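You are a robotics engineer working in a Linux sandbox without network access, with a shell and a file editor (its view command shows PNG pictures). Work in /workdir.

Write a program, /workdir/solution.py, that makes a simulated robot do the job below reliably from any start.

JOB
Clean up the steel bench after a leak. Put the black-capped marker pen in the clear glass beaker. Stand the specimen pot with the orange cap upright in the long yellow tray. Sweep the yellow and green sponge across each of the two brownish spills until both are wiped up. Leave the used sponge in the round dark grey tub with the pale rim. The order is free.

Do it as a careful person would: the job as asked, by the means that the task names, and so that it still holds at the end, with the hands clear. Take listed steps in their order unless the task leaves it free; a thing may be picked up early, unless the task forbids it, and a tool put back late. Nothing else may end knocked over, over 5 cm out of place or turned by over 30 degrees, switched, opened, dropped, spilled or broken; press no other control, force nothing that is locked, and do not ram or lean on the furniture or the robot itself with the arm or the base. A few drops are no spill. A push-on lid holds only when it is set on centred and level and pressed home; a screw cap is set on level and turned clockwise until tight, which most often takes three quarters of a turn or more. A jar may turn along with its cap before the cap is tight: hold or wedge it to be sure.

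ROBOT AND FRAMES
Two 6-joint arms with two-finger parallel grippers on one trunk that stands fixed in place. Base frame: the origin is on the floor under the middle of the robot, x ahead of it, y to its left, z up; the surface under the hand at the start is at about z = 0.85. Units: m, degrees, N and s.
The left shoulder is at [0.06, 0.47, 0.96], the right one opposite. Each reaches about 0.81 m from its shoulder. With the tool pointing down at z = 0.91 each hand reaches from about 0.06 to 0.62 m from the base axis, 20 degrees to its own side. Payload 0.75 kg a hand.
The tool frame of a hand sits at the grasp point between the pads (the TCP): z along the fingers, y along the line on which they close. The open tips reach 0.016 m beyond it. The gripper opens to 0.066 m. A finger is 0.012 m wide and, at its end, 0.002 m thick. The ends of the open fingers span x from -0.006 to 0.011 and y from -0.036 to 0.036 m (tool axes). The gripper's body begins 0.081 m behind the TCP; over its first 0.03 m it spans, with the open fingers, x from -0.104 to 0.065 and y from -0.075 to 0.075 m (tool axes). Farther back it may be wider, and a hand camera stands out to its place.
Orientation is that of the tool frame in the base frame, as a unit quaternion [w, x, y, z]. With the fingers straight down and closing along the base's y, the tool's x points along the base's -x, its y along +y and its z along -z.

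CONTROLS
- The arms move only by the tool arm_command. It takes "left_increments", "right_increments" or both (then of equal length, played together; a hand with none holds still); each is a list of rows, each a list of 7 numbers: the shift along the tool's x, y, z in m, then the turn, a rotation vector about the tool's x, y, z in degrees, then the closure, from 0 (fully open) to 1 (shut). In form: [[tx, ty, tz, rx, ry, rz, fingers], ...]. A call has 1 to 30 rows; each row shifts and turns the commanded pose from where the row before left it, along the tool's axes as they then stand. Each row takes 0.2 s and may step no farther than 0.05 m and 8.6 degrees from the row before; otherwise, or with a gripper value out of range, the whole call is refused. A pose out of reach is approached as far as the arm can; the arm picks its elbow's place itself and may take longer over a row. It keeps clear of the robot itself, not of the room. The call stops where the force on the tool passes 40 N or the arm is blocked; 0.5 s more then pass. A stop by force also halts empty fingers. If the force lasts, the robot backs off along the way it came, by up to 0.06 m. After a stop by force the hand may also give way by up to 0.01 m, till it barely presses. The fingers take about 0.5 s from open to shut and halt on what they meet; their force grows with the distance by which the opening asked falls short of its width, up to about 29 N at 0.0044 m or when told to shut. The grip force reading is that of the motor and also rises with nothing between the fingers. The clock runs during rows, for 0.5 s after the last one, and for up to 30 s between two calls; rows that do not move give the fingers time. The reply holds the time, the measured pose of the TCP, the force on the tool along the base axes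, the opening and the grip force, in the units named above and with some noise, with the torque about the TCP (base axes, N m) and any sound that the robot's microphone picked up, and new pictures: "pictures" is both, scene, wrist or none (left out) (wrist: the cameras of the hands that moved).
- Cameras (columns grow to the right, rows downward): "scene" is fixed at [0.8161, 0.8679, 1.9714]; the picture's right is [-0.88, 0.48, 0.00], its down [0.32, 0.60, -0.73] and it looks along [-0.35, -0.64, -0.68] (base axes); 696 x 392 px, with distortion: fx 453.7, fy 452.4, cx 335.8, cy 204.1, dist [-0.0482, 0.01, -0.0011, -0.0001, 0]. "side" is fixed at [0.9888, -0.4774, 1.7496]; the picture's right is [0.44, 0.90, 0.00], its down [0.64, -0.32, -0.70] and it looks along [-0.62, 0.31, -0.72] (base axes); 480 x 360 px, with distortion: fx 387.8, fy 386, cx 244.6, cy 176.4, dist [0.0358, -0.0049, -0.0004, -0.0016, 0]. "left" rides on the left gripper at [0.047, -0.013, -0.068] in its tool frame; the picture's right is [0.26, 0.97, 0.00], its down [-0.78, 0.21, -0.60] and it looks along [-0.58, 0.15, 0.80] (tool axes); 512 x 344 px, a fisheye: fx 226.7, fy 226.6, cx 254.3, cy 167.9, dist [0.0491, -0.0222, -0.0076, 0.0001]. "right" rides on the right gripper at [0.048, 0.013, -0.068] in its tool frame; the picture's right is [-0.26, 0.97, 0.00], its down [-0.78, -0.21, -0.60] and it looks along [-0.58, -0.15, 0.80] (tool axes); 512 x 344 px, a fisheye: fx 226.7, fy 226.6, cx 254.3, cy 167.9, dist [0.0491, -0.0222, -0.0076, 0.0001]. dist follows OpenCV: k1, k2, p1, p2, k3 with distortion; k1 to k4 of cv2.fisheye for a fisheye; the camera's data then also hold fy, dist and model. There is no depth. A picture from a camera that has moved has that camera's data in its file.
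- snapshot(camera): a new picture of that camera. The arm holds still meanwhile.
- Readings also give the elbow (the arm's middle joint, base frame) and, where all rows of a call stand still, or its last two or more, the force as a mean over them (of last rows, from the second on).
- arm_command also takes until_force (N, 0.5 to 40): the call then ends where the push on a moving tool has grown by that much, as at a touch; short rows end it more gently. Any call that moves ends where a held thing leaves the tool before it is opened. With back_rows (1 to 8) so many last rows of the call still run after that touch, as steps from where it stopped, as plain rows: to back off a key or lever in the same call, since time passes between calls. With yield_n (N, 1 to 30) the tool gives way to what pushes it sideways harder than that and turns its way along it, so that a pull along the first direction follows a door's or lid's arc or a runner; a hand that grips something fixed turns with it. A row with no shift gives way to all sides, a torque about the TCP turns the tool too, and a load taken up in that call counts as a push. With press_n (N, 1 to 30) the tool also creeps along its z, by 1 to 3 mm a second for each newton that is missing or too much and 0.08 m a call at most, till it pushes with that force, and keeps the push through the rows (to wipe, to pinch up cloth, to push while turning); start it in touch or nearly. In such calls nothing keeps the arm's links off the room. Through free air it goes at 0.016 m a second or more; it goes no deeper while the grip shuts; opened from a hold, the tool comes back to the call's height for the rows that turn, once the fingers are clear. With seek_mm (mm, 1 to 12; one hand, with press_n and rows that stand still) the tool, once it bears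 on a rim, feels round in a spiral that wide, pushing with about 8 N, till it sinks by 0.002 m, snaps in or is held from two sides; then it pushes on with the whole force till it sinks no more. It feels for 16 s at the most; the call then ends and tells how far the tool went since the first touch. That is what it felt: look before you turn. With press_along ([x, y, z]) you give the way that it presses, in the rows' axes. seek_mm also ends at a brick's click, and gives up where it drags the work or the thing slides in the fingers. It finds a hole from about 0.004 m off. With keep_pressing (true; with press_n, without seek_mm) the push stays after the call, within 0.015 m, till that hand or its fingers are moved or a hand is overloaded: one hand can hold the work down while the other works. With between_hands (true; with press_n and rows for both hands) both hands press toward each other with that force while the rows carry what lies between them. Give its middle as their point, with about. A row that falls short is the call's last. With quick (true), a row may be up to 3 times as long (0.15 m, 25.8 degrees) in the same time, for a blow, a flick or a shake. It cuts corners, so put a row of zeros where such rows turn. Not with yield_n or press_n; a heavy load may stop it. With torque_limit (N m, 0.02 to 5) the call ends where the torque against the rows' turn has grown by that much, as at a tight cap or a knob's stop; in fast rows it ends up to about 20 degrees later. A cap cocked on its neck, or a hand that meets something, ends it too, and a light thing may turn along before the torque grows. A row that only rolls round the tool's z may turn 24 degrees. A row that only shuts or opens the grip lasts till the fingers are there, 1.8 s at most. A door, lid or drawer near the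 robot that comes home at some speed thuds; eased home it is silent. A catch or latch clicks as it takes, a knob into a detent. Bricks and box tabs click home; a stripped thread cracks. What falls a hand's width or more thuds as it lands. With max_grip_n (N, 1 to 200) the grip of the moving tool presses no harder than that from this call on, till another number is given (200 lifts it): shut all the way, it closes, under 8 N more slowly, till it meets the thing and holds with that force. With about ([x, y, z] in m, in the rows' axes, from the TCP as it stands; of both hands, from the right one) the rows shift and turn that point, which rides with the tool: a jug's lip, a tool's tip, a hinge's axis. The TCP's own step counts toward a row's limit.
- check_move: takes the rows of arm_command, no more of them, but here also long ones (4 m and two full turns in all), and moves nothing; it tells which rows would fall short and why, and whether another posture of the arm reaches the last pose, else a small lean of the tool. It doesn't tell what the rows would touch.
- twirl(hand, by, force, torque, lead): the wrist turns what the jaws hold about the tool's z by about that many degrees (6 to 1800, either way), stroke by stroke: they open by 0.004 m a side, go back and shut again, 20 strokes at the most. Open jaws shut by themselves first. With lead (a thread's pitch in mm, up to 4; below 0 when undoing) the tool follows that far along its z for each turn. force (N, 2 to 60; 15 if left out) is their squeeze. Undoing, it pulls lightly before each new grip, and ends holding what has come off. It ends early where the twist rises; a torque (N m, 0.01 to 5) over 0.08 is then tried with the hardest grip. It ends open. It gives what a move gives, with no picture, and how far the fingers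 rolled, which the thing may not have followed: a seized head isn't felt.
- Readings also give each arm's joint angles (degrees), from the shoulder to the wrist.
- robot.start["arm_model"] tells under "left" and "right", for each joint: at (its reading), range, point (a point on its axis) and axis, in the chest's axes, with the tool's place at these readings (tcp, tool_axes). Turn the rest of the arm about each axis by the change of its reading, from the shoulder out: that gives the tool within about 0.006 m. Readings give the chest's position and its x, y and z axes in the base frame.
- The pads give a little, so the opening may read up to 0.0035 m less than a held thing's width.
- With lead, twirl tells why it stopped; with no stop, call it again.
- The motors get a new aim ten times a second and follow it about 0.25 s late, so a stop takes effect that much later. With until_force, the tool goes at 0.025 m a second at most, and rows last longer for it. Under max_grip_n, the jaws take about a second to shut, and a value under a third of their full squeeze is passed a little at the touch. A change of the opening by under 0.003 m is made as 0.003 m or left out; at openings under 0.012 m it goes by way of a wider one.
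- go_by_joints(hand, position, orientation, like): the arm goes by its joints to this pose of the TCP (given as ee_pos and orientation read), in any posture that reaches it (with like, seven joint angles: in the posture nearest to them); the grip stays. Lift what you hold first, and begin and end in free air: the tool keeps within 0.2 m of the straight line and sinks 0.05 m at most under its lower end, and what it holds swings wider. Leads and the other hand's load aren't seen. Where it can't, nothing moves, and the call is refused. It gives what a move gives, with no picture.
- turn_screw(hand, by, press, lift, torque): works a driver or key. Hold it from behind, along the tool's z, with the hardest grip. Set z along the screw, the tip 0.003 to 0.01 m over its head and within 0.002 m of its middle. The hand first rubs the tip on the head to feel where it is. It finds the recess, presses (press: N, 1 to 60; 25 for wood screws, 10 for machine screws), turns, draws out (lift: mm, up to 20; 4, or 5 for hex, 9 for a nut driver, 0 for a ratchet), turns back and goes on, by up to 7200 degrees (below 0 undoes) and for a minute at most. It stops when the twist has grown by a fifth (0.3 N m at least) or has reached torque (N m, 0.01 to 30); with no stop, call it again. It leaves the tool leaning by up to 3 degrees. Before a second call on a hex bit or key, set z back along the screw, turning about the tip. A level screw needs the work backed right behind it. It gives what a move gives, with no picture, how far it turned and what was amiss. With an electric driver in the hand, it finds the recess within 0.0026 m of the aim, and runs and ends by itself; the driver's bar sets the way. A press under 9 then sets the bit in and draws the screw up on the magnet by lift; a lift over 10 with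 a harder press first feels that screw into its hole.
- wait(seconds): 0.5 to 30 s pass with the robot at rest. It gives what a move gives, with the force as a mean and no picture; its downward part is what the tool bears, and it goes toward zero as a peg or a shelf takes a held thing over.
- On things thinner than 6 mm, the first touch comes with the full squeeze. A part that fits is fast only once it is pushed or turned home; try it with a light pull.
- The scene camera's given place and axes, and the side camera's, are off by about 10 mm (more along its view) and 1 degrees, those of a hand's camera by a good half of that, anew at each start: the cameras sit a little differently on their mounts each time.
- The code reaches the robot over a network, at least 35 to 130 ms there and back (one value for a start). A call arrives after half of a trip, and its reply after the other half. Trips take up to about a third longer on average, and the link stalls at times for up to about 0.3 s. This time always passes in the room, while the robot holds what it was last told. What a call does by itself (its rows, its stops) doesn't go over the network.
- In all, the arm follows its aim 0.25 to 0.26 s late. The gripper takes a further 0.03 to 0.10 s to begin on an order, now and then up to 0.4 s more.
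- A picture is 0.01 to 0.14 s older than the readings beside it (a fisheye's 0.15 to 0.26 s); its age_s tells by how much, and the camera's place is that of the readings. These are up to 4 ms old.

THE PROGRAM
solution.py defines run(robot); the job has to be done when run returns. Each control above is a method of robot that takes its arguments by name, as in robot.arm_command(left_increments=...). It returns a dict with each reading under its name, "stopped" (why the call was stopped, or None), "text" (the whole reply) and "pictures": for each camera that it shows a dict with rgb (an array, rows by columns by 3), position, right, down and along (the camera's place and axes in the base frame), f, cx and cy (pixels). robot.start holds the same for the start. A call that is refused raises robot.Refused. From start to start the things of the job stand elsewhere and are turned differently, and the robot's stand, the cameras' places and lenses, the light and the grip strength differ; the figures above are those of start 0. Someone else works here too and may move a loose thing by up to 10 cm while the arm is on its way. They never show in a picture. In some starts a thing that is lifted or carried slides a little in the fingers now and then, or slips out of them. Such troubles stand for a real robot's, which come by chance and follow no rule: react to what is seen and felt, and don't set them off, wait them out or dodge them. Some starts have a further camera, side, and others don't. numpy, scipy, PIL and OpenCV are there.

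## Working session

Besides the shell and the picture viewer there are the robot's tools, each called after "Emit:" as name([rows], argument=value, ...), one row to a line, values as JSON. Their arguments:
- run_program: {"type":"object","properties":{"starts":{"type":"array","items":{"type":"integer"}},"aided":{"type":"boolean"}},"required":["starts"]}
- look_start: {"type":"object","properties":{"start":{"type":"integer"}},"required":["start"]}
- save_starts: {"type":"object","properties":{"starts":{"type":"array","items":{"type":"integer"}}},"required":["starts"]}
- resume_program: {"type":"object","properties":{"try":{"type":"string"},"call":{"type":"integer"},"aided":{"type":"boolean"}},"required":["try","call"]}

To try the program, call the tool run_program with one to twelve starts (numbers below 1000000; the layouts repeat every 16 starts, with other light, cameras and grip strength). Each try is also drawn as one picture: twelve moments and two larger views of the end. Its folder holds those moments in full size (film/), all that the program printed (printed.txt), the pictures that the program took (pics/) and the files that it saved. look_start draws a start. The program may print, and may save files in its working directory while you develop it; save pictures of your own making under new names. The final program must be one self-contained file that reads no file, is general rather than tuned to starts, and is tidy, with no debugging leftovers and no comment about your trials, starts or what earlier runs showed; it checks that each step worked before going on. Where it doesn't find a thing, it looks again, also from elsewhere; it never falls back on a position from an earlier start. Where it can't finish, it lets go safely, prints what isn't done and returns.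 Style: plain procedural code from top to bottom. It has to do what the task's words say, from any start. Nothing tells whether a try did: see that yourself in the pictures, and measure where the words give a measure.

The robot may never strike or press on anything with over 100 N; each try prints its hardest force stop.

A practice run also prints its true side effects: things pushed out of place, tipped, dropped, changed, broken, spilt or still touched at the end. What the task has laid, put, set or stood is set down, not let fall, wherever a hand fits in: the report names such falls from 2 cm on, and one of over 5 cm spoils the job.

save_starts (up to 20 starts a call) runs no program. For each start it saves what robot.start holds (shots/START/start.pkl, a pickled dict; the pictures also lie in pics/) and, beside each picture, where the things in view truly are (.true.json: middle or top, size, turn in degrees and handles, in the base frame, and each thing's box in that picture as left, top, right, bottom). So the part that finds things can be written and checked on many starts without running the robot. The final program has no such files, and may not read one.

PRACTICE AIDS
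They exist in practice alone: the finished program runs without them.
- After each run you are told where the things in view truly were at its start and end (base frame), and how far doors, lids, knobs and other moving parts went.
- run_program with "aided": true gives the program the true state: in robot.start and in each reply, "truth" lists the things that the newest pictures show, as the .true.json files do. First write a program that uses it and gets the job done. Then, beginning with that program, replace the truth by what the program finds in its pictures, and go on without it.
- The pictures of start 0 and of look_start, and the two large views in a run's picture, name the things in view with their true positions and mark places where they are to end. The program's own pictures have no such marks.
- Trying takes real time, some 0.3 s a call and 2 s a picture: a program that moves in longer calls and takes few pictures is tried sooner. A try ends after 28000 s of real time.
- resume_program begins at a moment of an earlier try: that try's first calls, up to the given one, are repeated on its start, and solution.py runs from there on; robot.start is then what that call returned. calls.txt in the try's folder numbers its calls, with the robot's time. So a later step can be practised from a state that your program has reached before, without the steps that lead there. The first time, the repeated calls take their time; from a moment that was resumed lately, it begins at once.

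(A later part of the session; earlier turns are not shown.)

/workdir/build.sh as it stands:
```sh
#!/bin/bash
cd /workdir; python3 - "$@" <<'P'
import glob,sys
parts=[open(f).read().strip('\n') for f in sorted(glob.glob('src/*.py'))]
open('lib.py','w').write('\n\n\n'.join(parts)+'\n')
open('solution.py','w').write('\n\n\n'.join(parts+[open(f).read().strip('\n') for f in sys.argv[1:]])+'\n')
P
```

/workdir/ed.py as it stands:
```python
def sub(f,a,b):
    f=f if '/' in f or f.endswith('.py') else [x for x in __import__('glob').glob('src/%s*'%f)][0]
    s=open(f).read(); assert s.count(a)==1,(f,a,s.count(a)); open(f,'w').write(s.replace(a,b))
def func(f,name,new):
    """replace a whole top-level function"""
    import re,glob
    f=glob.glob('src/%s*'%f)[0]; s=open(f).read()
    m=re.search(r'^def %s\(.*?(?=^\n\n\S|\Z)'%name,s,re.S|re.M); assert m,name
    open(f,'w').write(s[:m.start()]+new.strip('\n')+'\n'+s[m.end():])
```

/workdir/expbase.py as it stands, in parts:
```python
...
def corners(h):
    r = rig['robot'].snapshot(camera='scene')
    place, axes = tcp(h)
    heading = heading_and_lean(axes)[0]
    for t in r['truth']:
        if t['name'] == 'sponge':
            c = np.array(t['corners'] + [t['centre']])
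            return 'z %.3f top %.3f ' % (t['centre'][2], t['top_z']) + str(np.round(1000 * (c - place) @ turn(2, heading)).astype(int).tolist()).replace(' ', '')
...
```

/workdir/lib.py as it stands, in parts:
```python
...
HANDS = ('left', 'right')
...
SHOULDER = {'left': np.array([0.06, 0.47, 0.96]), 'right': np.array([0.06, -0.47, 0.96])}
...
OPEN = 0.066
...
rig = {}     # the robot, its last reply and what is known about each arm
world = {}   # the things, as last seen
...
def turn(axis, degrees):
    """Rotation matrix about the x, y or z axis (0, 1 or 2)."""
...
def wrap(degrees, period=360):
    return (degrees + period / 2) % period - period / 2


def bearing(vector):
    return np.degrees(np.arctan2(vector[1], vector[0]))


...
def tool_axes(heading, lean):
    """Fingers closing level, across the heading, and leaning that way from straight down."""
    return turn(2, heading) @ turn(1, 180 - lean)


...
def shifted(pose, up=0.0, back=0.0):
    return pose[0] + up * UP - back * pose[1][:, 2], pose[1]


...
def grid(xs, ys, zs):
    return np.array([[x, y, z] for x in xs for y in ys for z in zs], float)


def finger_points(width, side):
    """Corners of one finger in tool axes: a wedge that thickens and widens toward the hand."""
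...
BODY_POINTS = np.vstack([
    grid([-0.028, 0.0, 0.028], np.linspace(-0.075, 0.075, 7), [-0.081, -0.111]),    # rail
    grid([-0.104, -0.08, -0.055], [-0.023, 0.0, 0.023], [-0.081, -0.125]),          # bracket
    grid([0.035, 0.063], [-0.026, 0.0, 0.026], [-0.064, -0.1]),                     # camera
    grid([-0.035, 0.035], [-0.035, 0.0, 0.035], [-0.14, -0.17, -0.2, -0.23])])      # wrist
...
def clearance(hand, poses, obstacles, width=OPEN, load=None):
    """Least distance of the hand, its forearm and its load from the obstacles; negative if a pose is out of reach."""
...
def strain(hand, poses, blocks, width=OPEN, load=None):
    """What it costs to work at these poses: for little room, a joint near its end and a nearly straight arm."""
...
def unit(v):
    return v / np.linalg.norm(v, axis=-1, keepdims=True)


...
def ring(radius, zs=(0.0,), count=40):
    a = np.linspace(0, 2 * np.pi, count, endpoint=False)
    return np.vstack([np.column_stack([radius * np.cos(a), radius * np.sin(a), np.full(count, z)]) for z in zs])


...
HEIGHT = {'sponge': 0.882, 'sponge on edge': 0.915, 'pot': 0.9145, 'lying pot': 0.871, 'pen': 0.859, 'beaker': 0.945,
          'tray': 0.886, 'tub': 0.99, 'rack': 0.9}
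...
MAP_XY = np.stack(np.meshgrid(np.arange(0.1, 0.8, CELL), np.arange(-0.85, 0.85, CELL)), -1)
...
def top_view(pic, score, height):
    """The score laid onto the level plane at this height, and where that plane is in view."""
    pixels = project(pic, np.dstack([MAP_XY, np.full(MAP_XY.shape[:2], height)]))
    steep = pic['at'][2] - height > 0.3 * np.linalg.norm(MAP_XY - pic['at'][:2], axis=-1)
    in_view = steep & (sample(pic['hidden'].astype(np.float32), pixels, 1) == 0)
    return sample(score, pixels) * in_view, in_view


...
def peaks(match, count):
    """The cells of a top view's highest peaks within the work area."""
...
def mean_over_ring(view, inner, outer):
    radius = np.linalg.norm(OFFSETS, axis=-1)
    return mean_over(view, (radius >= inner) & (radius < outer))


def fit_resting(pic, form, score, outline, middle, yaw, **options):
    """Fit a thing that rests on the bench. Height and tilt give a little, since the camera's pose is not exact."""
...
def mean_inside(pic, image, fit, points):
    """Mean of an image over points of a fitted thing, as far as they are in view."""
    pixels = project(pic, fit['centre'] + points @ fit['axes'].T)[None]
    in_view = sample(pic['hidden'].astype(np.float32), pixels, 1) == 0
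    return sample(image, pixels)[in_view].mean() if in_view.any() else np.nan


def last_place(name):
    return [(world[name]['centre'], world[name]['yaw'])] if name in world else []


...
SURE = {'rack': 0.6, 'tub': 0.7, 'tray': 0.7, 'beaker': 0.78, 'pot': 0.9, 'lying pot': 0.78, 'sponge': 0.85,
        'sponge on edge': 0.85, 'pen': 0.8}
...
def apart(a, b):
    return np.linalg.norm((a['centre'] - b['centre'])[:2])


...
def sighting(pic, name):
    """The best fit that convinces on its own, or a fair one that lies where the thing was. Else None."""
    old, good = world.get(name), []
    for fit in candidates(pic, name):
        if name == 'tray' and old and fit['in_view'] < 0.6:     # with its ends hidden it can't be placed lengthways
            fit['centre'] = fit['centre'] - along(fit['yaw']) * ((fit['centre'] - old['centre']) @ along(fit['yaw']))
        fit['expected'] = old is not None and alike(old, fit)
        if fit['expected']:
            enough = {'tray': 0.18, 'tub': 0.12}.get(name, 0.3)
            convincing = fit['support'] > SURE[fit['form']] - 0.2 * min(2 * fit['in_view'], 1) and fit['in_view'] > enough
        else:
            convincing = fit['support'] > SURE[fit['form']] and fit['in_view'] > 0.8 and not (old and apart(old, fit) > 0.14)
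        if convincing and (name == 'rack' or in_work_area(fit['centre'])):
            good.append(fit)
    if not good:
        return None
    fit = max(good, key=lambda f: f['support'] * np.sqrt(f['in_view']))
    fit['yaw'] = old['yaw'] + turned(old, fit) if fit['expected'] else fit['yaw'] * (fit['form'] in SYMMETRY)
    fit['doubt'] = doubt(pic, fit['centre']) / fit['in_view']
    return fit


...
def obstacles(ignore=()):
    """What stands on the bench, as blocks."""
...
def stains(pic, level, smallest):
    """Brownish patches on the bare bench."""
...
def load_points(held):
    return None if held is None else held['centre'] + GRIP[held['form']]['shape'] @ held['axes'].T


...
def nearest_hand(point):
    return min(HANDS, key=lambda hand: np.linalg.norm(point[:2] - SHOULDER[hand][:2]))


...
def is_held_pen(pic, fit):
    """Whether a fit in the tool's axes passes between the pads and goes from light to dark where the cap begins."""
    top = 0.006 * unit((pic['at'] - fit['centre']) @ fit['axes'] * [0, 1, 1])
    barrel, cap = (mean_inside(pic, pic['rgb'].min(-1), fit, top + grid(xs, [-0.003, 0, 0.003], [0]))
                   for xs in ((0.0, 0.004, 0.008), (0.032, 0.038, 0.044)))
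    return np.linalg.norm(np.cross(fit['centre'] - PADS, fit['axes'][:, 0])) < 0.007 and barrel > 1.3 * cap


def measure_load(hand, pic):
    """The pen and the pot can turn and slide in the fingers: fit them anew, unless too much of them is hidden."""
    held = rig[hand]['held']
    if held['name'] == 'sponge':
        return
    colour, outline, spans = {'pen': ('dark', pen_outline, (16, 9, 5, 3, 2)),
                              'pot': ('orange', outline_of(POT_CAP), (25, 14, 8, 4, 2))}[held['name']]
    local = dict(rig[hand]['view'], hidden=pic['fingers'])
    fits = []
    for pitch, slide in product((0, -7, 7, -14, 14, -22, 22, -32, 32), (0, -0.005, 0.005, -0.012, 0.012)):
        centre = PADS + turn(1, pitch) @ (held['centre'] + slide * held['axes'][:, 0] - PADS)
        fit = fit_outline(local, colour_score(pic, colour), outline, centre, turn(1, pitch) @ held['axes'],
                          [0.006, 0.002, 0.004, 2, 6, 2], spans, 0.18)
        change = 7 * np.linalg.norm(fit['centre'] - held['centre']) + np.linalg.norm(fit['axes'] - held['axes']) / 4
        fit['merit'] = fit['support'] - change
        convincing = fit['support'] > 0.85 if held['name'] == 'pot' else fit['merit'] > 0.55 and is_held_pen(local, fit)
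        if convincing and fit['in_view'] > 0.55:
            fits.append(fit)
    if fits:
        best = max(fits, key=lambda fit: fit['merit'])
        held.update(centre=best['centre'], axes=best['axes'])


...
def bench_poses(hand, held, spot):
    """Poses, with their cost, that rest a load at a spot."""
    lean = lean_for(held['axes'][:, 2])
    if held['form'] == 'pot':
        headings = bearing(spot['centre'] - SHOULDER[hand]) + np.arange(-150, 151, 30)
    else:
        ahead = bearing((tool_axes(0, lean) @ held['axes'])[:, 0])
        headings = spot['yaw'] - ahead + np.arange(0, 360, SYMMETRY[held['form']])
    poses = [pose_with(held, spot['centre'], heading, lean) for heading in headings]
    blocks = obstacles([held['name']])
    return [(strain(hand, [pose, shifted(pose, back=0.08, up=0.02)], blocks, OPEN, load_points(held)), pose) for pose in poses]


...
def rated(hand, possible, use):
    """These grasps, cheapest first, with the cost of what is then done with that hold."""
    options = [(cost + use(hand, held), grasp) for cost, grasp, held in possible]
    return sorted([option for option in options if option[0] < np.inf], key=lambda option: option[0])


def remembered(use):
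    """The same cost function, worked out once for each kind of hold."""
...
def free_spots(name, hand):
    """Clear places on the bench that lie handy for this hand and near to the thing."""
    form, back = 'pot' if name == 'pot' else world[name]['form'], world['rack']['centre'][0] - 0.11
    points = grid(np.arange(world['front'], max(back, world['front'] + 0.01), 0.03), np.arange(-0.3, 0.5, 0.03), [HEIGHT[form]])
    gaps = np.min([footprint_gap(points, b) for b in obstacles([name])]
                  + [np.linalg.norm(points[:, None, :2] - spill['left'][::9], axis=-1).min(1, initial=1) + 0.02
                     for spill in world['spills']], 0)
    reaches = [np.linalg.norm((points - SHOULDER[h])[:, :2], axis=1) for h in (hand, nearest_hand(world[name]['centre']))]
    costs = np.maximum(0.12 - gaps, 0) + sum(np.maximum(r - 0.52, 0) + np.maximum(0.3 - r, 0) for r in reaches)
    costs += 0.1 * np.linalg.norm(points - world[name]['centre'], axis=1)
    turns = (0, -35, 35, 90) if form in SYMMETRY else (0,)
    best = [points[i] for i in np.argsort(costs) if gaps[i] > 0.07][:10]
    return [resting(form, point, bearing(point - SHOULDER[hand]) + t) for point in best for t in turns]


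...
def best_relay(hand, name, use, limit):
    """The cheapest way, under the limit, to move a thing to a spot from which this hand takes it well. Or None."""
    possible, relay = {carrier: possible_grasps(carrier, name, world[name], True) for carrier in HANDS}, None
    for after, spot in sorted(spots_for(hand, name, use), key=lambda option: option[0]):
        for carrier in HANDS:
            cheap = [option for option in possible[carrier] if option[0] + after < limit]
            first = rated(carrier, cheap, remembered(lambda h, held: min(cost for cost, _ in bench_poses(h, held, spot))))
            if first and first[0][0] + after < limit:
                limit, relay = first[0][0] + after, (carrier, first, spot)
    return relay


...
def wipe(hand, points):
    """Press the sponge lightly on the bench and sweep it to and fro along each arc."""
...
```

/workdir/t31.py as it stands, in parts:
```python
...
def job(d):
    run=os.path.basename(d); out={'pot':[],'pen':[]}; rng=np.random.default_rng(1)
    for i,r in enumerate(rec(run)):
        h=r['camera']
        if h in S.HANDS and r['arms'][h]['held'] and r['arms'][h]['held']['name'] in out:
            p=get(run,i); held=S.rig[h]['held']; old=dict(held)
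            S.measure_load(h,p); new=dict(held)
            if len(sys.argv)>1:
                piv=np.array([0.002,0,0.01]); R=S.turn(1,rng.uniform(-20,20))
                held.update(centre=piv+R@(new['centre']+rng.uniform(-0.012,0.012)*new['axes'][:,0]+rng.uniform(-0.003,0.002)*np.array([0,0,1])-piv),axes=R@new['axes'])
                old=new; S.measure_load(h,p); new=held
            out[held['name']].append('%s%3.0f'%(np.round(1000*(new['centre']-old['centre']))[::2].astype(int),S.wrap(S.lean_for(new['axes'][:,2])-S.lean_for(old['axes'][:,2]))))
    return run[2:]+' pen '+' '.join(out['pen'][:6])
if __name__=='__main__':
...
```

```bash
cd /workdir && cat > /tmp/e.py <<'E'
from ed import *
sub('80',"""        change = 7 * np.linalg.norm(fit['centre'] - held['centre']) + np.linalg.norm(fit['axes'] - held['axes']) / 4
        fit['merit'] = fit['support'] - change
        convincing = fit['support'] > 0.85 if held['name'] == 'pot' else fit['merit'] > 0.55 and is_held_pen(local, fit)
""","""        change = 3 * np.linalg.norm(fit['centre'] - held['centre']) + np.linalg.norm(fit['axes'] - held['axes']) / 8
        fit['merit'] = fit['support'] * np.sqrt(fit['in_view']) - change
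        convincing = fit['support'] > 0.85 if held['name'] == 'pot' else fit['merit'] > 0.5 and is_held_pen(local, fit)
""")
E
PYTHONPATH=. python3 /tmp/e.py && ./build.sh debug.py && time python3 t31.py && python3 t31.py x; sed "s/' pen '+' '.join(out\['pen'\]\[:6\])/' pot '+' '.join(out['pot'][:6])/" t31.py > t31p.py; python3 t31p.py
```

```text
7_start18 pen [-1 0] -1 [-1 0] -0 [1 0] 0 [1 0] 1 [1 1] -2 [0 0] 0
7_start22 pen [-1 -1] 2 [0 0] 0 [0 0] -0
7_start25 pen [ 4 -3] -1 [0 2] 1 [0 0] 0 [0 0] -0
7_start28 pen [0 0] 0 [0 0] 0 [0 0] 0 [0 0] 0
7_start29 pen [ 1 -2] 0 [0 1] -0 [0 1] -0
7_start30 pen [0 0] 0 [2 1] 3 [0 0] -0
8_start16 pen [ 2 -3] 4 [2 0] 6 [ 0 -2] -1 [0 0] 1 [-1 0] 0
8_start17 pen [0 0] -1 [ 0 -1] -1 [0 0] -1 [ 0 -1] -1 [ 0 -1] -1
8_start19 pen [0 0] 0 [0 0] 0 [0 0] 0 [0 0] 0 [0 0] 0
8_start20 pen [0 0] 0 [0 0] -1 [2 0] -1 [0 0] -0
8_start21 pen 
8_start23 pen [ 1 -1] -1 [1 0] -0 [0 0] 0
0_start21 pen [-2 3] 1 [-1 -3] 2 [ 0 -4] 2 [ 1 -5] 3
0_start24 pen [0 0] 0 [0 0] 1 [0 1] 0
0_start26 pen [1 0] -0 [0 0] -1 [-1 1] -0 [-1 1] 0 [-1 1] 0 [1 1] 2
0_start27 pen [ 1 -1] 1 [ 2 15] 16 [ 2 15] 16 [0 0] 0
0_start31 pen [ 0 -1] -4 [-1 0] 1 [-2 4] 3 [-3 5] 3 [-1 3] 4
0_start32 pen [ 0 -1] 4 [-3 1] 2 [-3 0] 2 [1 0] 1
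7_start18 pen [ 0 -1] 0 [ 1 -1] 1 [0 0] 0 [-8 -9]-12 [0 0] 0 [0 0] 0
7_start22 pen [0 0] 0 [0 0] -0 [0 0] -0
7_start25 pen [0 0] -0 [0 0] -0 [0 0] 0 [0 0] 0
7_start28 pen [-10 -15]-19 [-8 -5] -7 [ 8 -5] -2 [ 3 -10]-12
7_start29 pen [0 0] -0 [0 0] -0 [0 0] -0
7_start30 pen [-11 -15]-19 [0 0] -0 [0 0] -0
8_start16 pen [0 0] -0 [ 1 -6] -3 [0 0] -0 [0 0] -0 [-5 4] -3
8_start17 pen [-2 3] -3 [ 0 -3] -2 [ 0 -3] -2 [0 0] -0 [0 0] -0
8_start19 pen [-3 5]-19 [-8 -5] -7 [ 8 -5] -2 [ 3 -10]-12 [-2 -5] -9
8_start20 pen [-1 6]-19 [0 0] 0 [0 0] -0 [0 0] -0
8_start21 pen 
8_start23 pen [0 0] 0 [ 0 -1] -0 [0 0] -0
0_start21 pen [ 0 -2] -3 [0 0] 0 [ 1 -1] 1 [-2 -5] -9
0_start24 pen [-9 -4] -7 [ 1 -1] 0 [0 0] 0
0_start26 pen [ 4 -16]-19 [0 0] 0 [0 0] -0 [0 0] -1 [0 0] -0 [0 0] 0
0_start27 pen [-10 6] -5 [0 0] 0 [0 0] -0 [0 0] -0
0_start31 pen [0 0] -0 [0 0] 0 [ 3 -3] 2 [ 2 -3] 0 [-1 0] -1
0_start32 pen [-6 -8] -7 [ 2 -1] 2 [0 0] -0 [ 0 -2] -1
7_start18 pot [ 0 -1] 0 [-1 0] 0 [-1 0] 0
7_start22 pot [ 0 -1] 0 [ 0 -1] 1 [-1 -1] 2 [ 0 -1] 1 [ 0 -1] 1
7_start25 pot [0 0] -2 [0 0] -1 [ 1 -1] 0 [ 1 -1] 1
7_start28 pot [ 1 -1] -2 [ 2 -2] -2 [ 2 -2] -1
7_start29 pot [-1 0] -0 [0 0] -0 [0 0] 1
7_start30 pot [-1 -1] -2 [ 0 -1] -1 [ 0 -1] -1
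8_start16 pot [1 0] -3 [1 1] -3 [1 1] -3 [0 1] -3
8_start17 pot [-1 0] -1 [-2 1] -0 [-1 0] 0
8_start19 pot [-2 0] 2 [-1 0] 1 [-1 0] 1
8_start20 pot [0 0] 0 [-2 3] -1 [0 0] 0
8_start21 pot [-1 0] 0 [-1 0] 0 [-1 0] -1 [-1 1] 0
8_start23 pot [-1 0] -1 [0 0] -1 [ 0 -1] -1 [ 0 -1] -1 [ 0 -1] -1
0_start21 pot [-2 1] -0 [-1 0] -0 [-1 0] -0 [-1 0] 0
0_start24 pot [-2 0] 2 [-1 0] 1 [-2 0] 1 [-2 0] 1
0_start26 pot [-2 0] 1 [-1 0] 1 [-2 0] 1
0_start27 pot [ 0 -1] -0 [-1 0] -0 [ 0 -1] 1 [0 0] 0
0_start31 pot [ 1 -1] 0 [ 1 -1] 0 [ 1 -1] 1
0_start32 pot [1 0] -3 [ 2 -1] -3 [2 0] -3 [1 0] -3
real	1m44.869s
user	3m22.439s
sys	0m0.499s
```

```bash
cd /workdir && awk 'length>120{print FILENAME":"FNR": "$0}' src/*.py
```

```text
src/20_geometry.py:53:     return np.array(q + [bearing(w[:, 2]), np.degrees(np.arccos(np.clip(w[2, 2], -1, 1))), bearing([-w[2, 0], w[2, 1]])])
src/40_plan.py:36:     shape = np.vstack([finger_points(width, -1), finger_points(width, 1), BODY_POINTS] + ([] if load is None else [load]))
src/40_plan.py:96:     return (max(0.036 - room, 0) / 0.01) ** 2 + (max(14 - spare, 0) / 7) ** 2 + (max(62 - joints[:, 2].min(), 0) / 10) ** 2
src/50_camera.py:186:         for i, shares in ((0, np.linspace(0, 0.93, 16)), (2, np.linspace(0.15, 0.85, 8)), (3, np.linspace(0.05, 1, 20))):
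src/60_find.py:151:         seeds += [(MAP_XY[cell], 0) for cell in peaks(mean_over_ring(view, 0, 0.019) - 0.7 * mean_over_ring(view, 0.027, 0.035), 3)]
src/60_find.py:170:     fits = [fit_resting(pic, 'lying pot', vivid, outline, middle, yaw, reaches=spans, contrast=0.2) for middle, yaw in seeds]
src/60_find.py:193:     """Points and tangents round the pen's black cap and plug; with barrel, along its white part instead of round the cap."""
src/60_find.py:196:     flanks = [(-0.0605, 0.02, 0.008, 12, -1) if barrel else (0.02, 0.0675, 0.009, 14, 1), (-0.0605, -0.0675, 0.008, 2, 1)]
src/60_find.py:229:     """The pen is a black cap in line with a white barrel. Where it lay before, the barrel and the black plug will do."""
src/60_find.py:235:              if looks_like_pen(pic, {'centre': np.r_[middle, HEIGHT['pen']], 'axes': turn(2, yaw)})][:4] + last_place('pen')
src/60_find.py:250:     match = 2 * mean_over_ring(view, 0.0325, 0.0365) - mean_over_ring(view, 0.023, 0.029) - mean_over_ring(view, 0.04, 0.046)
src/60_find.py:261:     mask = cv2.morphologyEx(np.uint8(top_view(pic, dark, HEIGHT['tub'])[0] > 0.5), cv2.MORPH_OPEN, np.ones((7, 7), np.uint8))
src/60_find.py:265:     return [f for f in fits if mean_inside(pic, dark, f, ring(0.092)) < 0.3 and mean_inside(pic, dark, f, ring(0.069)) > 0.7]
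src/70_track.py:40:             convincing = fit['support'] > SURE[fit['form']] - 0.2 * min(2 * fit['in_view'], 1) and fit['in_view'] > enough
src/70_track.py:42:             convincing = fit['support'] > SURE[fit['form']] and fit['in_view'] > 0.8 and not (old and apart(old, fit) > 0.14)
src/70_track.py:97:                    block([x + 0.46, y + 0.42], 0.9, 0, (0.5, 0.5)),          # the rack itself and what stands to its left
src/75_spill.py:22:     """The two brownish patches on which the pictures agree best, each as the points that it covers and those left to wipe."""
src/80_act.py:3: PARK = {'left': (np.array([0.32, 0.47, 1.14]), tool_axes(0, 0)), 'right': (np.array([0.32, -0.47, 1.14]), tool_axes(0, 0))}
src/80_act.py:5:           'left': ((0.3, 0.13, -20, 0), (0.39, 0.19, -15, 10), (0.37, 0.32, -10, 0), (0.44, 0.44, 0, 0), (0.29, 0.45, 0, 0))}
src/80_act.py:38:         return option[0] + 3 * sum(np.linalg.norm(place - p) < 0.03 and np.linalg.norm(axes - a) < 0.7 for p, a in rig['shunned'])
src/80_act.py:220:         return [{'turn': t, 'lean': lean, 'shift': shift, 'skew': skew, 'cost': abs(lean - 25) / 15 + t / 180 + abs(skew) / 6}
src/80_act.py:404:     return [(strain(hand, [pose, shifted(pose, back=0.08, up=0.02)], blocks, OPEN, load_points(held)), pose) for pose in poses]
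src/80_act.py:414:         if cost < np.inf and not (grasp.get('skew') and clearance(hand, path[-1:], blocks, width, load_points(held)) < 0):
src/80_act.py:440:     points = grid(np.arange(world['front'], max(back, world['front'] + 0.01), 0.03), np.arange(-0.3, 0.5, 0.03), [HEIGHT[form]])
src/80_act.py:444:     reaches = [np.linalg.norm((points - SHOULDER[h])[:, :2], axis=1) for h in (hand, nearest_hand(world[name]['centre']))]
src/80_act.py:464:             first = rated(carrier, cheap, remembered(lambda h, held: min(cost for cost, _ in bench_poses(h, held, spot))))
src/90_job.py:19:             cost = strain(hand, path, blocks, OPEN, load_points(held)) + 20 * abs(shift) + abs(abs(wrap(t, 180)) - 40) / 20
src/90_job.py:121:     under = [np.abs((points - (place + axes @ held['centre'])[:2]) @ (axes @ held['axes'])[:2, :2]) for place, axes in arc]
src/90_job.py:164:         left += [p['points'] for p in stains(pic, 0.3, 0.00002) if np.linalg.norm(spill - p['middle'], axis=1).min() < 0.03]
```

```bash
cd /workdir && cat > /tmp/e.py <<'E'
from ed import *
sub('20',"""    return np.array(q + [bearing(w[:, 2]), np.degrees(np.arccos(np.clip(w[2, 2], -1, 1))), bearing([-w[2, 0], w[2, 1]])])""",
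"""    pitch = np.degrees(np.arccos(np.clip(w[2, 2], -1, 1)))
    return np.array(q + [bearing(w[:, 2]), pitch, bearing([-w[2, 0], w[2, 1]])])""")
sub('40',"""    shape = np.vstack([finger_points(width, -1), finger_points(width, 1), BODY_POINTS] + ([] if load is None else [load]))""",
"""    carried = [] if load is None else [load]
    shape = np.vstack([finger_points(width, -1), finger_points(width, 1), BODY_POINTS, *carried])""")
sub('40',"""    return (max(0.036 - room, 0) / 0.01) ** 2 + (max(14 - spare, 0) / 7) ** 2 + (max(62 - joints[:, 2].min(), 0) / 10) ** 2""",
"""    lacks = (0.036 - room) / 0.01, (14 - spare) / 7, (62 - joints[:, 2].min()) / 10
    return sum(max(lack, 0) ** 2 for lack in lacks)""")
sub('50',"""        for i, shares in ((0, np.linspace(0, 0.93, 16)), (2, np.linspace(0.15, 0.85, 8)), (3, np.linspace(0.05, 1, 20))):
            edge = corners[i + 1] - corners[i]
            points += [corners[i] + t * edge for t in shares]
            tangents += [unit(-side * edge)] * len(shares)""",
"""        for i, first, last, count in ((0, 0.0, 0.93, 16), (2, 0.15, 0.85, 8), (3, 0.05, 1.0, 20)):
            edge = corners[i + 1] - corners[i]
            points += [corners[i] + t * edge for t in np.linspace(first, last, count)]
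            tangents += [unit(-side * edge)] * count""")
sub('60',"""        seeds += [(MAP_XY[cell], 0) for cell in peaks(mean_over_ring(view, 0, 0.019) - 0.7 * mean_over_ring(view, 0.027, 0.035), 3)]""",
"""        discs = mean_over_ring(view, 0, 0.019) - 0.7 * mean_over_ring(view, 0.027, 0.035)
        seeds += [(MAP_XY[cell], 0) for cell in peaks(discs, 3)]""")
sub('60',"""fit_resting(pic, 'lying pot', vivid, outline, middle, yaw, reaches=spans, contrast=0.2) for middle, yaw in seeds]""",
"""fit_resting(pic, 'lying pot', vivid, outline, *seed, reaches=spans, contrast=0.2) for seed in seeds]""")
sub('60',"""Points and tangents round the pen's black cap and plug; with barrel, along its white part instead of round the cap.""",
"""Points and tangents round the pen's black plug, and round its black cap or else along its white barrel.""")
sub('60',"""    flanks = [(-0.0605, 0.02, 0.008, 12, -1) if barrel else (0.02, 0.0675, 0.009, 14, 1), (-0.0605, -0.0675, 0.008, 2, 1)]""",
"""    flanks = [(-0.0605, 0.02, 0.008, 12, -1) if barrel else (0.02, 0.0675, 0.009, 14, 1),
              (-0.0605, -0.0675, 0.008, 2, 1)]""")
sub('60',"""Where it lay before, the barrel and the black plug will do.""","""Where it lay before, barrel and plug will do.""")
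sub('60',"""turn(2, yaw)})][:4] + last_place('pen')
""","""turn(2, yaw)})]
    seeds = seeds[:4] + last_place('pen')
""")
sub('60',"""    match = 2 * mean_over_ring(view, 0.0325, 0.0365) - mean_over_ring(view, 0.023, 0.029) - mean_over_ring(view, 0.04, 0.046)
    seeds = [(MAP_XY[cell], 0) for cell in peaks(match, 4)] + last_place('beaker')""",
"""    inner, rim, outer = (mean_over_ring(view, *radii) for radii in ((0.023, 0.029), (0.0325, 0.0365), (0.04, 0.046)))
    seeds = [(MAP_XY[cell], 0) for cell in peaks(2 * rim - inner - outer, 4)] + last_place('beaker')""")
sub('60',"""    mask = cv2.morphologyEx(np.uint8(top_view(pic, dark, HEIGHT['tub'])[0] > 0.5), cv2.MORPH_OPEN, np.ones((7, 7), np.uint8))""",
"""    view = top_view(pic, dark, HEIGHT['tub'])[0]
    mask = cv2.morphologyEx(np.uint8(view > 0.5), cv2.MORPH_OPEN, np.ones((7, 7), np.uint8))""")
sub('60',"""    return [f for f in fits if mean_inside(pic, dark, f, ring(0.092)) < 0.3 and mean_inside(pic, dark, f, ring(0.069)) > 0.7]""",
"""    return [f for f in fits
            if mean_inside(pic, dark, f, ring(0.092)) < 0.3 and mean_inside(pic, dark, f, ring(0.069)) > 0.7]""")
sub('70',"""        if fit['expected']:
            enough = {'tray': 0.18, 'tub': 0.12}.get(name, 0.3)
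            convincing = fit['support'] > SURE[fit['form']] - 0.2 * min(2 * fit['in_view'], 1) and fit['in_view'] > enough
        else:
            convincing = fit['support'] > SURE[fit['form']] and fit['in_view'] > 0.8 and not (old and apart(old, fit) > 0.14)
""","""        margin = fit['support'] - SURE[fit['form']]
        if fit['expected']:
            enough = {'tray': 0.18, 'tub': 0.12}.get(name, 0.3)
            convincing = margin > -0.2 * min(2 * fit['in_view'], 1) and fit['in_view'] > enough
        else:
            convincing = margin > 0 and fit['in_view'] > 0.8 and not (old and apart(old, fit) > 0.14)
""")
sub('70',"# the rack itself and what stands to its left","# the rack and what stands to its left")
sub('75',"The two brownish patches on which the pictures agree best, each as the points that it covers and those left to wipe.",
"The two brownish patches on which the pictures agree best: the points of each, and those left to wipe.")
sub('80',"""PARK = {'left': (np.array([0.32, 0.47, 1.14]), tool_axes(0, 0)), 'right': (np.array([0.32, -0.47, 1.14]), tool_axes(0, 0))}""",
"""PARK = {hand: (SHOULDER[hand] + [0.26, 0, 0.18], tool_axes(0, 0)) for hand in HANDS}""")
sub('80',"""(0.37, 0.32, -10, 0), (0.44, 0.44, 0, 0), (0.29, 0.45, 0, 0))}""","""(0.37, 0.32, -10, 0),
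                   (0.44, 0.44, 0, 0), (0.29, 0.45, 0, 0))}""")
sub('80',"""        return option[0] + 3 * sum(np.linalg.norm(place - p) < 0.03 and np.linalg.norm(axes - a) < 0.7 for p, a in rig['shunned'])""",
"""        failures = sum(np.linalg.norm(place - p) < 0.03 and np.linalg.norm(axes - a) < 0.7 for p, a in rig['shunned'])
        return option[0] + 3 * failures""")
sub('80',"""'skew': skew, 'cost': abs(lean - 25) / 15 + t / 180 + abs(skew) / 6}""","""'skew': skew,
                 'cost': abs(lean - 25) / 15 + t / 180 + abs(skew) / 6}""")
sub('80',"""    blocks = obstacles([held['name']])
    return [(strain(hand, [pose, shifted(pose, back=0.08, up=0.02)], blocks, OPEN, load_points(held)), pose) for pose in poses]""",
"""    blocks, load = obstacles([held['name']]), load_points(held)
    return [(strain(hand, [pose, shifted(pose, back=0.08, up=0.02)], blocks, OPEN, load), pose) for pose in poses]""")
sub('80',"""        if cost < np.inf and not (grasp.get('skew') and clearance(hand, path[-1:], blocks, width, load_points(held)) < 0):""",
"""        load = load_points(held)
        if cost < np.inf and not (grasp.get('skew') and clearance(hand, path[-1:], blocks, width, load) < 0):""")
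sub('80',"""    form, back = 'pot' if name == 'pot' else world[name]['form'], world['rack']['centre'][0] - 0.11
    points = grid(np.arange(world['front'], max(back, world['front'] + 0.01), 0.03), np.arange(-0.3, 0.5, 0.03), [HEIGHT[form]])
""","""    form = 'pot' if name == 'pot' else world[name]['form']
    back = max(world['rack']['centre'][0] - 0.11, world['front'] + 0.01)
    points = grid(np.arange(world['front'], back, 0.03), np.arange(-0.3, 0.5, 0.03), [HEIGHT[form]])
""")
sub('80',"""    reaches = [np.linalg.norm((points - SHOULDER[h])[:, :2], axis=1) for h in (hand, nearest_hand(world[name]['centre']))]""",
"""    hands = hand, nearest_hand(world[name]['centre'])
    reaches = [np.linalg.norm((points - SHOULDER[h])[:, :2], axis=1) for h in hands]""")
sub('80',"""        for carrier in HANDS:
            cheap = [option for option in possible[carrier] if option[0] + after < limit]
            first = rated(carrier, cheap, remembered(lambda h, held: min(cost for cost, _ in bench_poses(h, held, spot))))""",
"""        laying = remembered(lambda h, held: min(cost for cost, _ in bench_poses(h, held, spot)))
        for carrier in HANDS:
            first = rated(carrier, [option for option in possible[carrier] if option[0] + after < limit], laying)""")
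sub('90',"""            cost = strain(hand, path, blocks, OPEN, load_points(held)) + 20 * abs(shift) + abs(abs(wrap(t, 180)) - 40) / 20
            options.append((cost, path[0], option))""",
"""            cost = strain(hand, path, blocks, OPEN, load_points(held))
            options.append((cost + 20 * abs(shift) + abs(abs(wrap(t, 180)) - 40) / 20, path[0], option))""")
sub('90',"""    under = [np.abs((points - (place + axes @ held['centre'])[:2]) @ (axes @ held['axes'])[:2, :2]) for place, axes in arc]
    return (np.array(under) < [0.036, 0.015]).all(-1).any(0)""",
"""    under = [(points - (place + axes @ held['centre'])[:2]) @ (axes @ held['axes'])[:2, :2] for place, axes in arc]
    return (np.abs(under) < [0.036, 0.015]).all(-1).any(0)""")
sub('90',"""        left += [p['points'] for p in stains(pic, 0.3, 0.00002) if np.linalg.norm(spill - p['middle'], axis=1).min() < 0.03]""",
"""        left += [patch['points'] for patch in stains(pic, 0.3, 0.00002)
                 if np.linalg.norm(spill - patch['middle'], axis=1).min() < 0.03]""")
E
PYTHONPATH=. python3 /tmp/e.py && ./build.sh debug.py && awk 'length>120{print FILENAME":"FNR": "$0}' src/*.py; python3 -m pyflakes lib.py 2>&1 | head; python3 -c "import lib; print(lib.PARK)"
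```

```text
python3.13: No module named pyflakes
{'left': (array([0.32, 0.47, 1.14]), array([[-1.0000000e+00,  0.0000000e+00,  1.2246468e-16],
       [ 0.0000000e+00,  1.0000000e+00,  0.0000000e+00],
       [-1.2246468e-16,  0.0000000e+00, -1.0000000e+00]])), 'right': (array([ 0.32, -0.47,  1.14]), array([[-1.0000000e+00,  0.0000000e+00,  1.2246468e-16],
       [ 0.0000000e+00,  1.0000000e+00,  0.0000000e+00],
       [-1.2246468e-16,  0.0000000e+00, -1.0000000e+00]]))}
```

Emit:
run_program(starts=[33,34,35,36,37,38])

```text
start 33: the program ran to its end; ended at 519 s after 399 calls; force stops 0; side effects: none; picture: runs/031_start33/film.png
truly, at the start (base frame, m): marker pen middle [0.489, 0.152, 0.859], turned -51.0 degrees; lab beaker middle [0.542, 0.328, 0.897], turned 5.0 degrees; specimen pot middle [0.355, -0.08, 0.884], turned 90.0 degrees; drip tray top [0.424, 0.465, 0.854], turned 25.0 degrees; sponge middle [0.38, 0.169, 0.866]; waste tub middle [0.44, -0.464, 0.92], turned 62.0 degrees; pot cap middle [0.355, -0.08, 0.915], turned 90.0 degrees; wire loop middle [0.631, -0.422, 0.96], turned 90.0 degrees; wire loop middle [0.631, -0.378, 0.96], turned 90.0 degrees; tube cap middle [0.617, 0.202, 0.948], turned -99.0 degrees; tube cap middle [0.617, 0.238, 0.948], turned -110.0 degrees; loop stand middle [0.625, -0.4, 0.872], turned -90.0 degrees; incubator switch middle [0.7, -0.65, 1.111], turned to 0.0 degrees (shut 0.0, open 90.0)
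truly, at the end (base frame, m): marker pen middle [0.555, 0.339, 0.92], turned -157.0 degrees; lab beaker middle [0.542, 0.328, 0.897], turned 5.0 degrees; specimen pot middle [0.444, 0.481, 0.888], turned -150.0 degrees; drip tray top [0.424, 0.465, 0.854], turned 25.0 degrees; sponge middle [0.433, -0.467, 0.87]; waste tub middle [0.44, -0.464, 0.92], turned 62.0 degrees; pot cap middle [0.444, 0.481, 0.919], turned -150.0 degrees; yellow drip tray middle [0.423, 0.464, 0.871], turned 25.0 degrees; wire loop middle [0.631, -0.422, 0.96], turned 90.0 degrees; wire loop middle [0.631, -0.378, 0.96], turned 90.0 degrees; loop stand middle [0.625, -0.4, 0.872], turned -90.0 degrees; white tube rack middle [0.635, 0.41, 0.875], turned -90.0 degrees; tube cap middle [0.617, 0.238, 0.948], turned -110.0 degrees; incubator switch middle [0.7, -0.65, 1.111], turned to 0.0 degrees (shut 0.0, open 90.0); tube cap middle [0.653, 0.274, 0.948], turned -88.0 degrees; pot cap middle [0.62, 0.68, 0.915], turned -85.0 degrees
truly, parts that move: incubator switch turns from 0 (shut) to 90 (open) degrees: 0 at the start, 0 to 0 on the way, 0 at the end; turntable disc turns from 0 (shut) to 360 (open) degrees: 0 at the start, 0 to 0 on the way, 0 at the end; top bench unit drawer slides from 0 (shut) to 475 (open) mm: 0 at the start, 0 to 0 on the way, 0 at the end; steriliser switch turns from 0 (shut) to 90 (open) degrees: 0 at the start, 0 to 0 on the way, 0 at the end; incubator door turns from 0 (shut) to 110 (open) degrees: 0 at the start, 0 to 0 on the way, 0 at the end
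Trouble: the pen met the rim of the beaker

start 34: the program ran to its end; ended at 740 s after 617 calls; force stops 0; side effects: none; picture: runs/031_start34/film.png
truly, at the start (base frame, m): marker pen middle [0.488, 0.088, 0.859], turned -178.0 degrees; lab beaker middle [0.523, 0.225, 0.897], turned -7.0 degrees; specimen pot middle [0.355, -0.08, 0.884], turned 90.0 degrees; drip tray top [0.395, 0.427, 0.854], turned -107.0 degrees; sponge middle [0.386, 0.209, 0.866]; waste tub middle [0.418, -0.486, 0.92], turned -41.0 degrees; pot cap middle [0.355, -0.08, 0.915], turned 90.0 degrees; tube cap middle [0.617, 0.202, 0.948], turned -99.0 degrees; tube cap middle [0.617, 0.238, 0.948], turned -110.0 degrees; tube cap middle [0.653, 0.166, 0.948], turned -66.0 degrees
truly, at the end (base frame, m): marker pen middle [0.531, 0.211, 0.921], turned -73.0 degrees; lab beaker middle [0.524, 0.225, 0.897], turned -7.0 degrees; specimen pot middle [0.392, 0.426, 0.888], turned -68.0 degrees; drip tray top [0.395, 0.427, 0.854], turned -107.0 degrees; sponge middle [0.409, -0.485, 0.87]; waste tub middle [0.418, -0.486, 0.92], turned -41.0 degrees; pot cap middle [0.392, 0.426, 0.919], turned -68.0 degrees; yellow drip tray middle [0.395, 0.429, 0.871], turned -107.0 degrees; wire loop middle [0.632, -0.422, 0.96], turned 90.0 degrees; wire loop middle [0.632, -0.378, 0.96], turned 90.0 degrees; white tube rack middle [0.635, 0.41, 0.875], turned -90.0 degrees; loop stand middle [0.625, -0.4, 0.872], turned -90.0 degrees; tube cap middle [0.617, 0.238, 0.948], turned -110.0 degrees; incubator switch middle [0.7, -0.65, 1.111], turned to 0.0 degrees (shut 0.0, open 90.0); pot cap middle [0.62, 0.68, 0.915], turned -85.0 degrees; tube cap middle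 [0.653, 0.274, 0.948], turned -88.0 degrees
truly, parts that move: turntable disc turns from 0 (shut) to 360 (open) degrees: 0 at the start, 0 to 0 on the way, 0 at the end; incubator switch turns from 0 (shut) to 90 (open) degrees: 0 at the start, 0 to 0 on the way, 0 at the end; top bench unit drawer slides from 0 (shut) to 475 (open) mm: 0 at the start, 0 to 0 on the way, 0 at the end; steriliser switch turns from 0 (shut) to 90 (open) degrees: 0 at the start, 0 to 0 on the way, 0 at the end; block heater switch turns from 0 (shut) to 90 (open) degrees: 0 at the start, 0 to 0 on the way, 0 at the end; incubator door turns from 0 (shut) to 110 (open) degrees: 0 at the start, 0 to 0 on the way, 0 at the end
Trouble: no clear way for the right hand
Trouble: no clear way for the right hand
Trouble: no clear way for the right hand
Trouble: no clear way for the right hand
Trouble: no clear way for the right hand
Trouble: no clear way for the right hand

start 35: the program ran to its end; ended at 424 s after 329 calls; force stops 0; side effects: none; picture: runs/031_start35/film.png
truly, at the start (base frame, m): marker pen middle [0.431, 0.082, 0.859], turned 92.0 degrees; lab beaker middle [0.374, 0.286, 0.897], turned -47.0 degrees; specimen pot middle [0.255, -0.08, 0.884], turned 90.0 degrees; drip tray top [0.329, 0.488, 0.854], turned 95.0 degrees; sponge middle [0.327, 0.156, 0.866]; waste tub middle [0.325, -0.476, 0.92], turned 172.0 degrees; wire loop middle [0.531, -0.422, 0.96], turned 90.0 degrees; wire loop middle [0.531, -0.378, 0.96], turned 90.0 degrees; pot cap middle [0.255, -0.08, 0.915], turned 90.0 degrees; tube cap middle [0.517, 0.202, 0.948], turned -99.0 degrees; incubator switch middle [0.6, -0.65, 1.111], turned to 0.0 degrees (shut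 0.0, open 90.0); tube cap middle [0.517, 0.238, 0.948], turned -110.0 degrees; loop stand middle [0.525, -0.4, 0.872], turned -90.0 degrees; tube cap middle [0.553, 0.166, 0.948], turned -66.0 degrees; sample tube middle [0.517, 0.202, 0.903], turned -99.0 degrees; tube cap middle [0.553, 0.238, 0.948], turned -77.0 degrees
truly, at the end (base frame, m): marker pen middle [0.369, 0.271, 0.92], turned -120.0 degrees; lab beaker middle [0.374, 0.285, 0.897], turned -47.0 degrees; specimen pot middle [0.327, 0.495, 0.888], turned -32.0 degrees; drip tray top [0.329, 0.488, 0.854], turned 95.0 degrees; sponge middle [0.321, -0.478, 0.87]; waste tub middle [0.325, -0.476, 0.92], turned 172.0 degrees; pot cap middle [0.327, 0.495, 0.919], turned -32.0 degrees; yellow drip tray middle [0.329, 0.487, 0.871], turned 95.0 degrees; wire loop middle [0.531, -0.422, 0.96], turned 90.0 degrees; wire loop middle [0.531, -0.378, 0.96], turned 90.0 degrees; incubator switch middle [0.6, -0.65, 1.111], turned to 0.0 degrees (shut 0.0, open 90.0); loop stand middle [0.525, -0.4, 0.872], turned -90.0 degrees; white tube rack middle [0.535, 0.41, 0.875], turned -90.0 degrees; tube cap middle [0.517, 0.238, 0.948], turned -110.0 degrees; tube cap middle [0.553, 0.274, 0.948], turned -88.0 degrees; pot cap middle [0.52, 0.68, 0.915], turned -85.0 degrees
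truly, parts that move: incubator switch turns from 0 (shut) to 90 (open) degrees: 0 at the start, 0 to 0 on the way, 0 at the end; turntable disc turns from 0 (shut) to 360 (open) degrees: 0 at the start, 0 to 0 on the way, 0 at the end; block heater switch turns from 0 (shut) to 90 (open) degrees: 0 at the start, 0 to 0 on the way, 0 at the end; steriliser switch turns from 0 (shut) to 90 (open) degrees: 0 at the start, 0 to 0 on the way, 0 at the end; incubator door turns from 0 (shut) to 110 (open) degrees: 0 at the start, 0 to 0 on the way, 0 at the end

start 36: the program ran to its end; ended at 571 s after 465 calls; force stops 0; side effects: none; picture: runs/031_start36/film.png
truly, at the start (base frame, m): marker pen middle [0.574, 0.113, 0.859], turned -39.0 degrees; lab beaker middle [0.555, 0.263, 0.897], turned 62.0 degrees; specimen pot middle [0.405, -0.13, 0.884], turned 90.0 degrees; drip tray top [0.455, 0.293, 0.854], turned 87.0 degrees; sponge middle [0.425, 0.084, 0.866]; waste tub middle [0.488, -0.411, 0.92], turned 79.0 degrees; pot cap middle [0.405, -0.13, 0.915], turned 90.0 degrees; yellow drip tray middle [0.455, 0.292, 0.871], turned 87.0 degrees
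truly, at the end (base frame, m): marker pen middle [0.567, 0.251, 0.92], turned 129.0 degrees; lab beaker middle [0.559, 0.262, 0.897], turned 61.0 degrees; specimen pot middle [0.455, 0.293, 0.888], turned 98.0 degrees; drip tray top [0.455, 0.293, 0.854], turned 87.0 degrees; sponge middle [0.474, -0.405, 0.87]; waste tub middle [0.488, -0.409, 0.92], turned 80.0 degrees; pot cap middle [0.455, 0.293, 0.919], turned 98.0 degrees; yellow drip tray middle [0.455, 0.292, 0.871], turned 87.0 degrees; wire loop middle [0.682, -0.472, 0.96], turned 90.0 degrees; wire loop middle [0.682, -0.428, 0.96], turned 90.0 degrees; pot cap middle [0.67, 0.63, 0.915], turned -85.0 degrees
truly, parts that move: turntable disc turns from 0 (shut) to 360 (open) degrees: 0 at the start, 0 to 0 on the way, 0 at the end; top bench unit drawer slides from 0 (shut) to 475 (open) mm: 0 at the start, 0 to 0 on the way, 0 at the end; outfeed button slides from 0 (shut) to 3 (open) mm: -0 at the start, -0 to -0 on the way, -0 at the end; second bench unit drawer slides from 0 (shut) to 475 (open) mm: 0 at the start, 0 to 0 on the way, 0 at the end; sample track button slides from 0 (shut) to 3 (open) mm: -0 at the start, -0 to -0 on the way, -0 at the end; streaking lane button slides from 0 (shut) to 3 (open) mm: -0 at the start, -0 to -0 on the way, -0 at the end; block heater switch turns from 0 (shut) to 90 (open) degrees: 0 at the start, 0 to 0 on the way, 0 at the end; steriliser switch turns from 0 (shut) to 90 (open) degrees: 0 at the start, 0 to 0 on the way, 0 at the end
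Trouble: the beaker is not where it was

start 37: the program ran to its end; ended at 593 s after 441 calls; force stops 0; side effects: none; picture: runs/031_start37/film.png
truly, at the start (base frame, m): marker pen middle [0.442, 0.175, 0.859], turned 114.0 degrees; lab beaker middle [0.42, 0.335, 0.897], turned -84.0 degrees; specimen pot middle [0.255, -0.08, 0.884], turned 90.0 degrees; drip tray top [0.297, 0.407, 0.854], turned 95.0 degrees; sponge middle [0.304, 0.155, 0.866]; waste tub middle [0.335, -0.471, 0.92], turned -58.0 degrees; wire loop middle [0.531, -0.422, 0.96], turned 90.0 degrees; wire loop middle [0.531, -0.378, 0.96], turned 90.0 degrees; pot cap middle [0.255, -0.08, 0.915], turned 90.0 degrees; tube cap middle [0.517, 0.202, 0.948], turned -99.0 degrees; incubator switch middle [0.6, -0.65, 1.111], turned to 0.0 degrees (shut 0.0, open 90.0); tube cap middle [0.517, 0.238, 0.948], turned -110.0 degrees; loop stand middle [0.525, -0.4, 0.872], turned -90.0 degrees; tube cap middle [0.553, 0.166, 0.948], turned -66.0 degrees; sample tube middle [0.517, 0.202, 0.903], turned -99.0 degrees; tube cap middle [0.553, 0.238, 0.948], turned -77.0 degrees
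truly, at the end (base frame, m): marker pen middle [0.421, 0.334, 0.921], turned -122.0 degrees; lab beaker middle [0.42, 0.334, 0.897], turned -84.0 degrees; specimen pot middle [0.299, 0.405, 0.888], turned 73.0 degrees; drip tray top [0.297, 0.407, 0.854], turned 95.0 degrees; sponge middle [0.33, -0.479, 0.87]; waste tub middle [0.335, -0.471, 0.92], turned -58.0 degrees; pot cap middle [0.299, 0.405, 0.919], turned 73.0 degrees; yellow drip tray middle [0.297, 0.405, 0.871], turned 95.0 degrees; wire loop middle [0.531, -0.422, 0.96], turned 90.0 degrees; wire loop middle [0.531, -0.378, 0.96], turned 90.0 degrees; incubator switch middle [0.6, -0.65, 1.111], turned to 0.0 degrees (shut 0.0, open 90.0); loop stand middle [0.525, -0.4, 0.872], turned -90.0 degrees; white tube rack middle [0.535, 0.41, 0.875], turned -90.0 degrees; tube cap middle [0.517, 0.238, 0.948], turned -110.0 degrees; tube cap middle [0.553, 0.274, 0.948], turned -88.0 degrees; pot cap middle [0.52, 0.68, 0.915], turned -85.0 degrees
truly, parts that move: incubator switch turns from 0 (shut) to 90 (open) degrees: 0 at the start, 0 to 0 on the way, 0 at the end; turntable disc turns from 0 (shut) to 360 (open) degrees: 0 at the start, 0 to 0 on the way, 0 at the end; steriliser switch turns from 0 (shut) to 90 (open) degrees: 0 at the start, 0 to 0 on the way, 0 at the end; incubator door turns from 0 (shut) to 110 (open) degrees: 0 at the start, 0 to 0 on the way, 0 at the end
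Trouble: the pen is nowhere to be seen

start 38: the program ran to its end; ended at 395 s after 318 calls; force stops 0; side effects: none; picture: runs/031_start38/film.png
truly, at the start (base frame, m): marker pen middle [0.419, 0.162, 0.859], turned -92.0 degrees; lab beaker middle [0.373, 0.305, 0.897], turned 41.0 degrees; specimen pot middle [0.255, -0.08, 0.884], turned 90.0 degrees; drip tray top [0.299, 0.473, 0.854], turned 144.0 degrees; sponge middle [0.292, 0.135, 0.866]; waste tub middle [0.324, -0.398, 0.92], turned -98.0 degrees; tube cap middle [0.517, 0.202, 0.948], turned -99.0 degrees; tube cap middle [0.517, 0.238, 0.948], turned -110.0 degrees; wire loop middle [0.531, -0.422, 0.96], turned 90.0 degrees; wire loop middle [0.531, -0.378, 0.96], turned 90.0 degrees; tube cap middle [0.553, 0.166, 0.948], turned -66.0 degrees; tube cap middle [0.553, 0.238, 0.948], turned -77.0 degrees; tube cap middle [0.553, 0.274, 0.948], turned -88.0 degrees; sample tube middle [0.517, 0.202, 0.903], turned -99.0 degrees; incubator switch middle [0.6, -0.65, 1.111], turned to 0.0 degrees (shut 0.0, open 90.0); sample tube middle [0.517, 0.238, 0.903], turned -110.0 degrees
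truly, at the end (base frame, m): marker pen middle [0.361, 0.295, 0.921], turned 23.0 degrees; lab beaker middle [0.373, 0.305, 0.897], turned 40.0 degrees; specimen pot middle [0.295, 0.474, 0.888], turned -94.0 degrees; drip tray top [0.299, 0.473, 0.854], turned 144.0 degrees; sponge middle [0.324, -0.402, 0.87]; waste tub middle [0.324, -0.398, 0.92], turned -98.0 degrees; pot cap middle [0.295, 0.474, 0.919], turned -94.0 degrees; yellow drip tray middle [0.3, 0.472, 0.871], turned 144.0 degrees; wire loop middle [0.531, -0.422, 0.96], turned 90.0 degrees; wire loop middle [0.531, -0.378, 0.96], turned 90.0 degrees; incubator switch middle [0.6, -0.65, 1.111], turned to 0.0 degrees (shut 0.0, open 90.0); white tube rack middle [0.535, 0.41, 0.875], turned -90.0 degrees; loop stand middle [0.525, -0.4, 0.872], turned -90.0 degrees; tube cap middle [0.553, 0.274, 0.948], turned -88.0 degrees; tube cap middle [0.517, 0.238, 0.948], turned -110.0 degrees; pot cap middle [0.52, 0.68, 0.915], turned -85.0 degrees
truly, parts that move: incubator switch turns from 0 (shut) to 90 (open) degrees: 0 at the start, 0 to 0 on the way, 0 at the end; turntable disc turns from 0 (shut) to 360 (open) degrees: 0 at the start, 0 to 0 on the way, 0 at the end; steriliser switch turns from 0 (shut) to 90 (open) degrees: 0 at the start, 0 to 0 on the way, 0 at the end
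```

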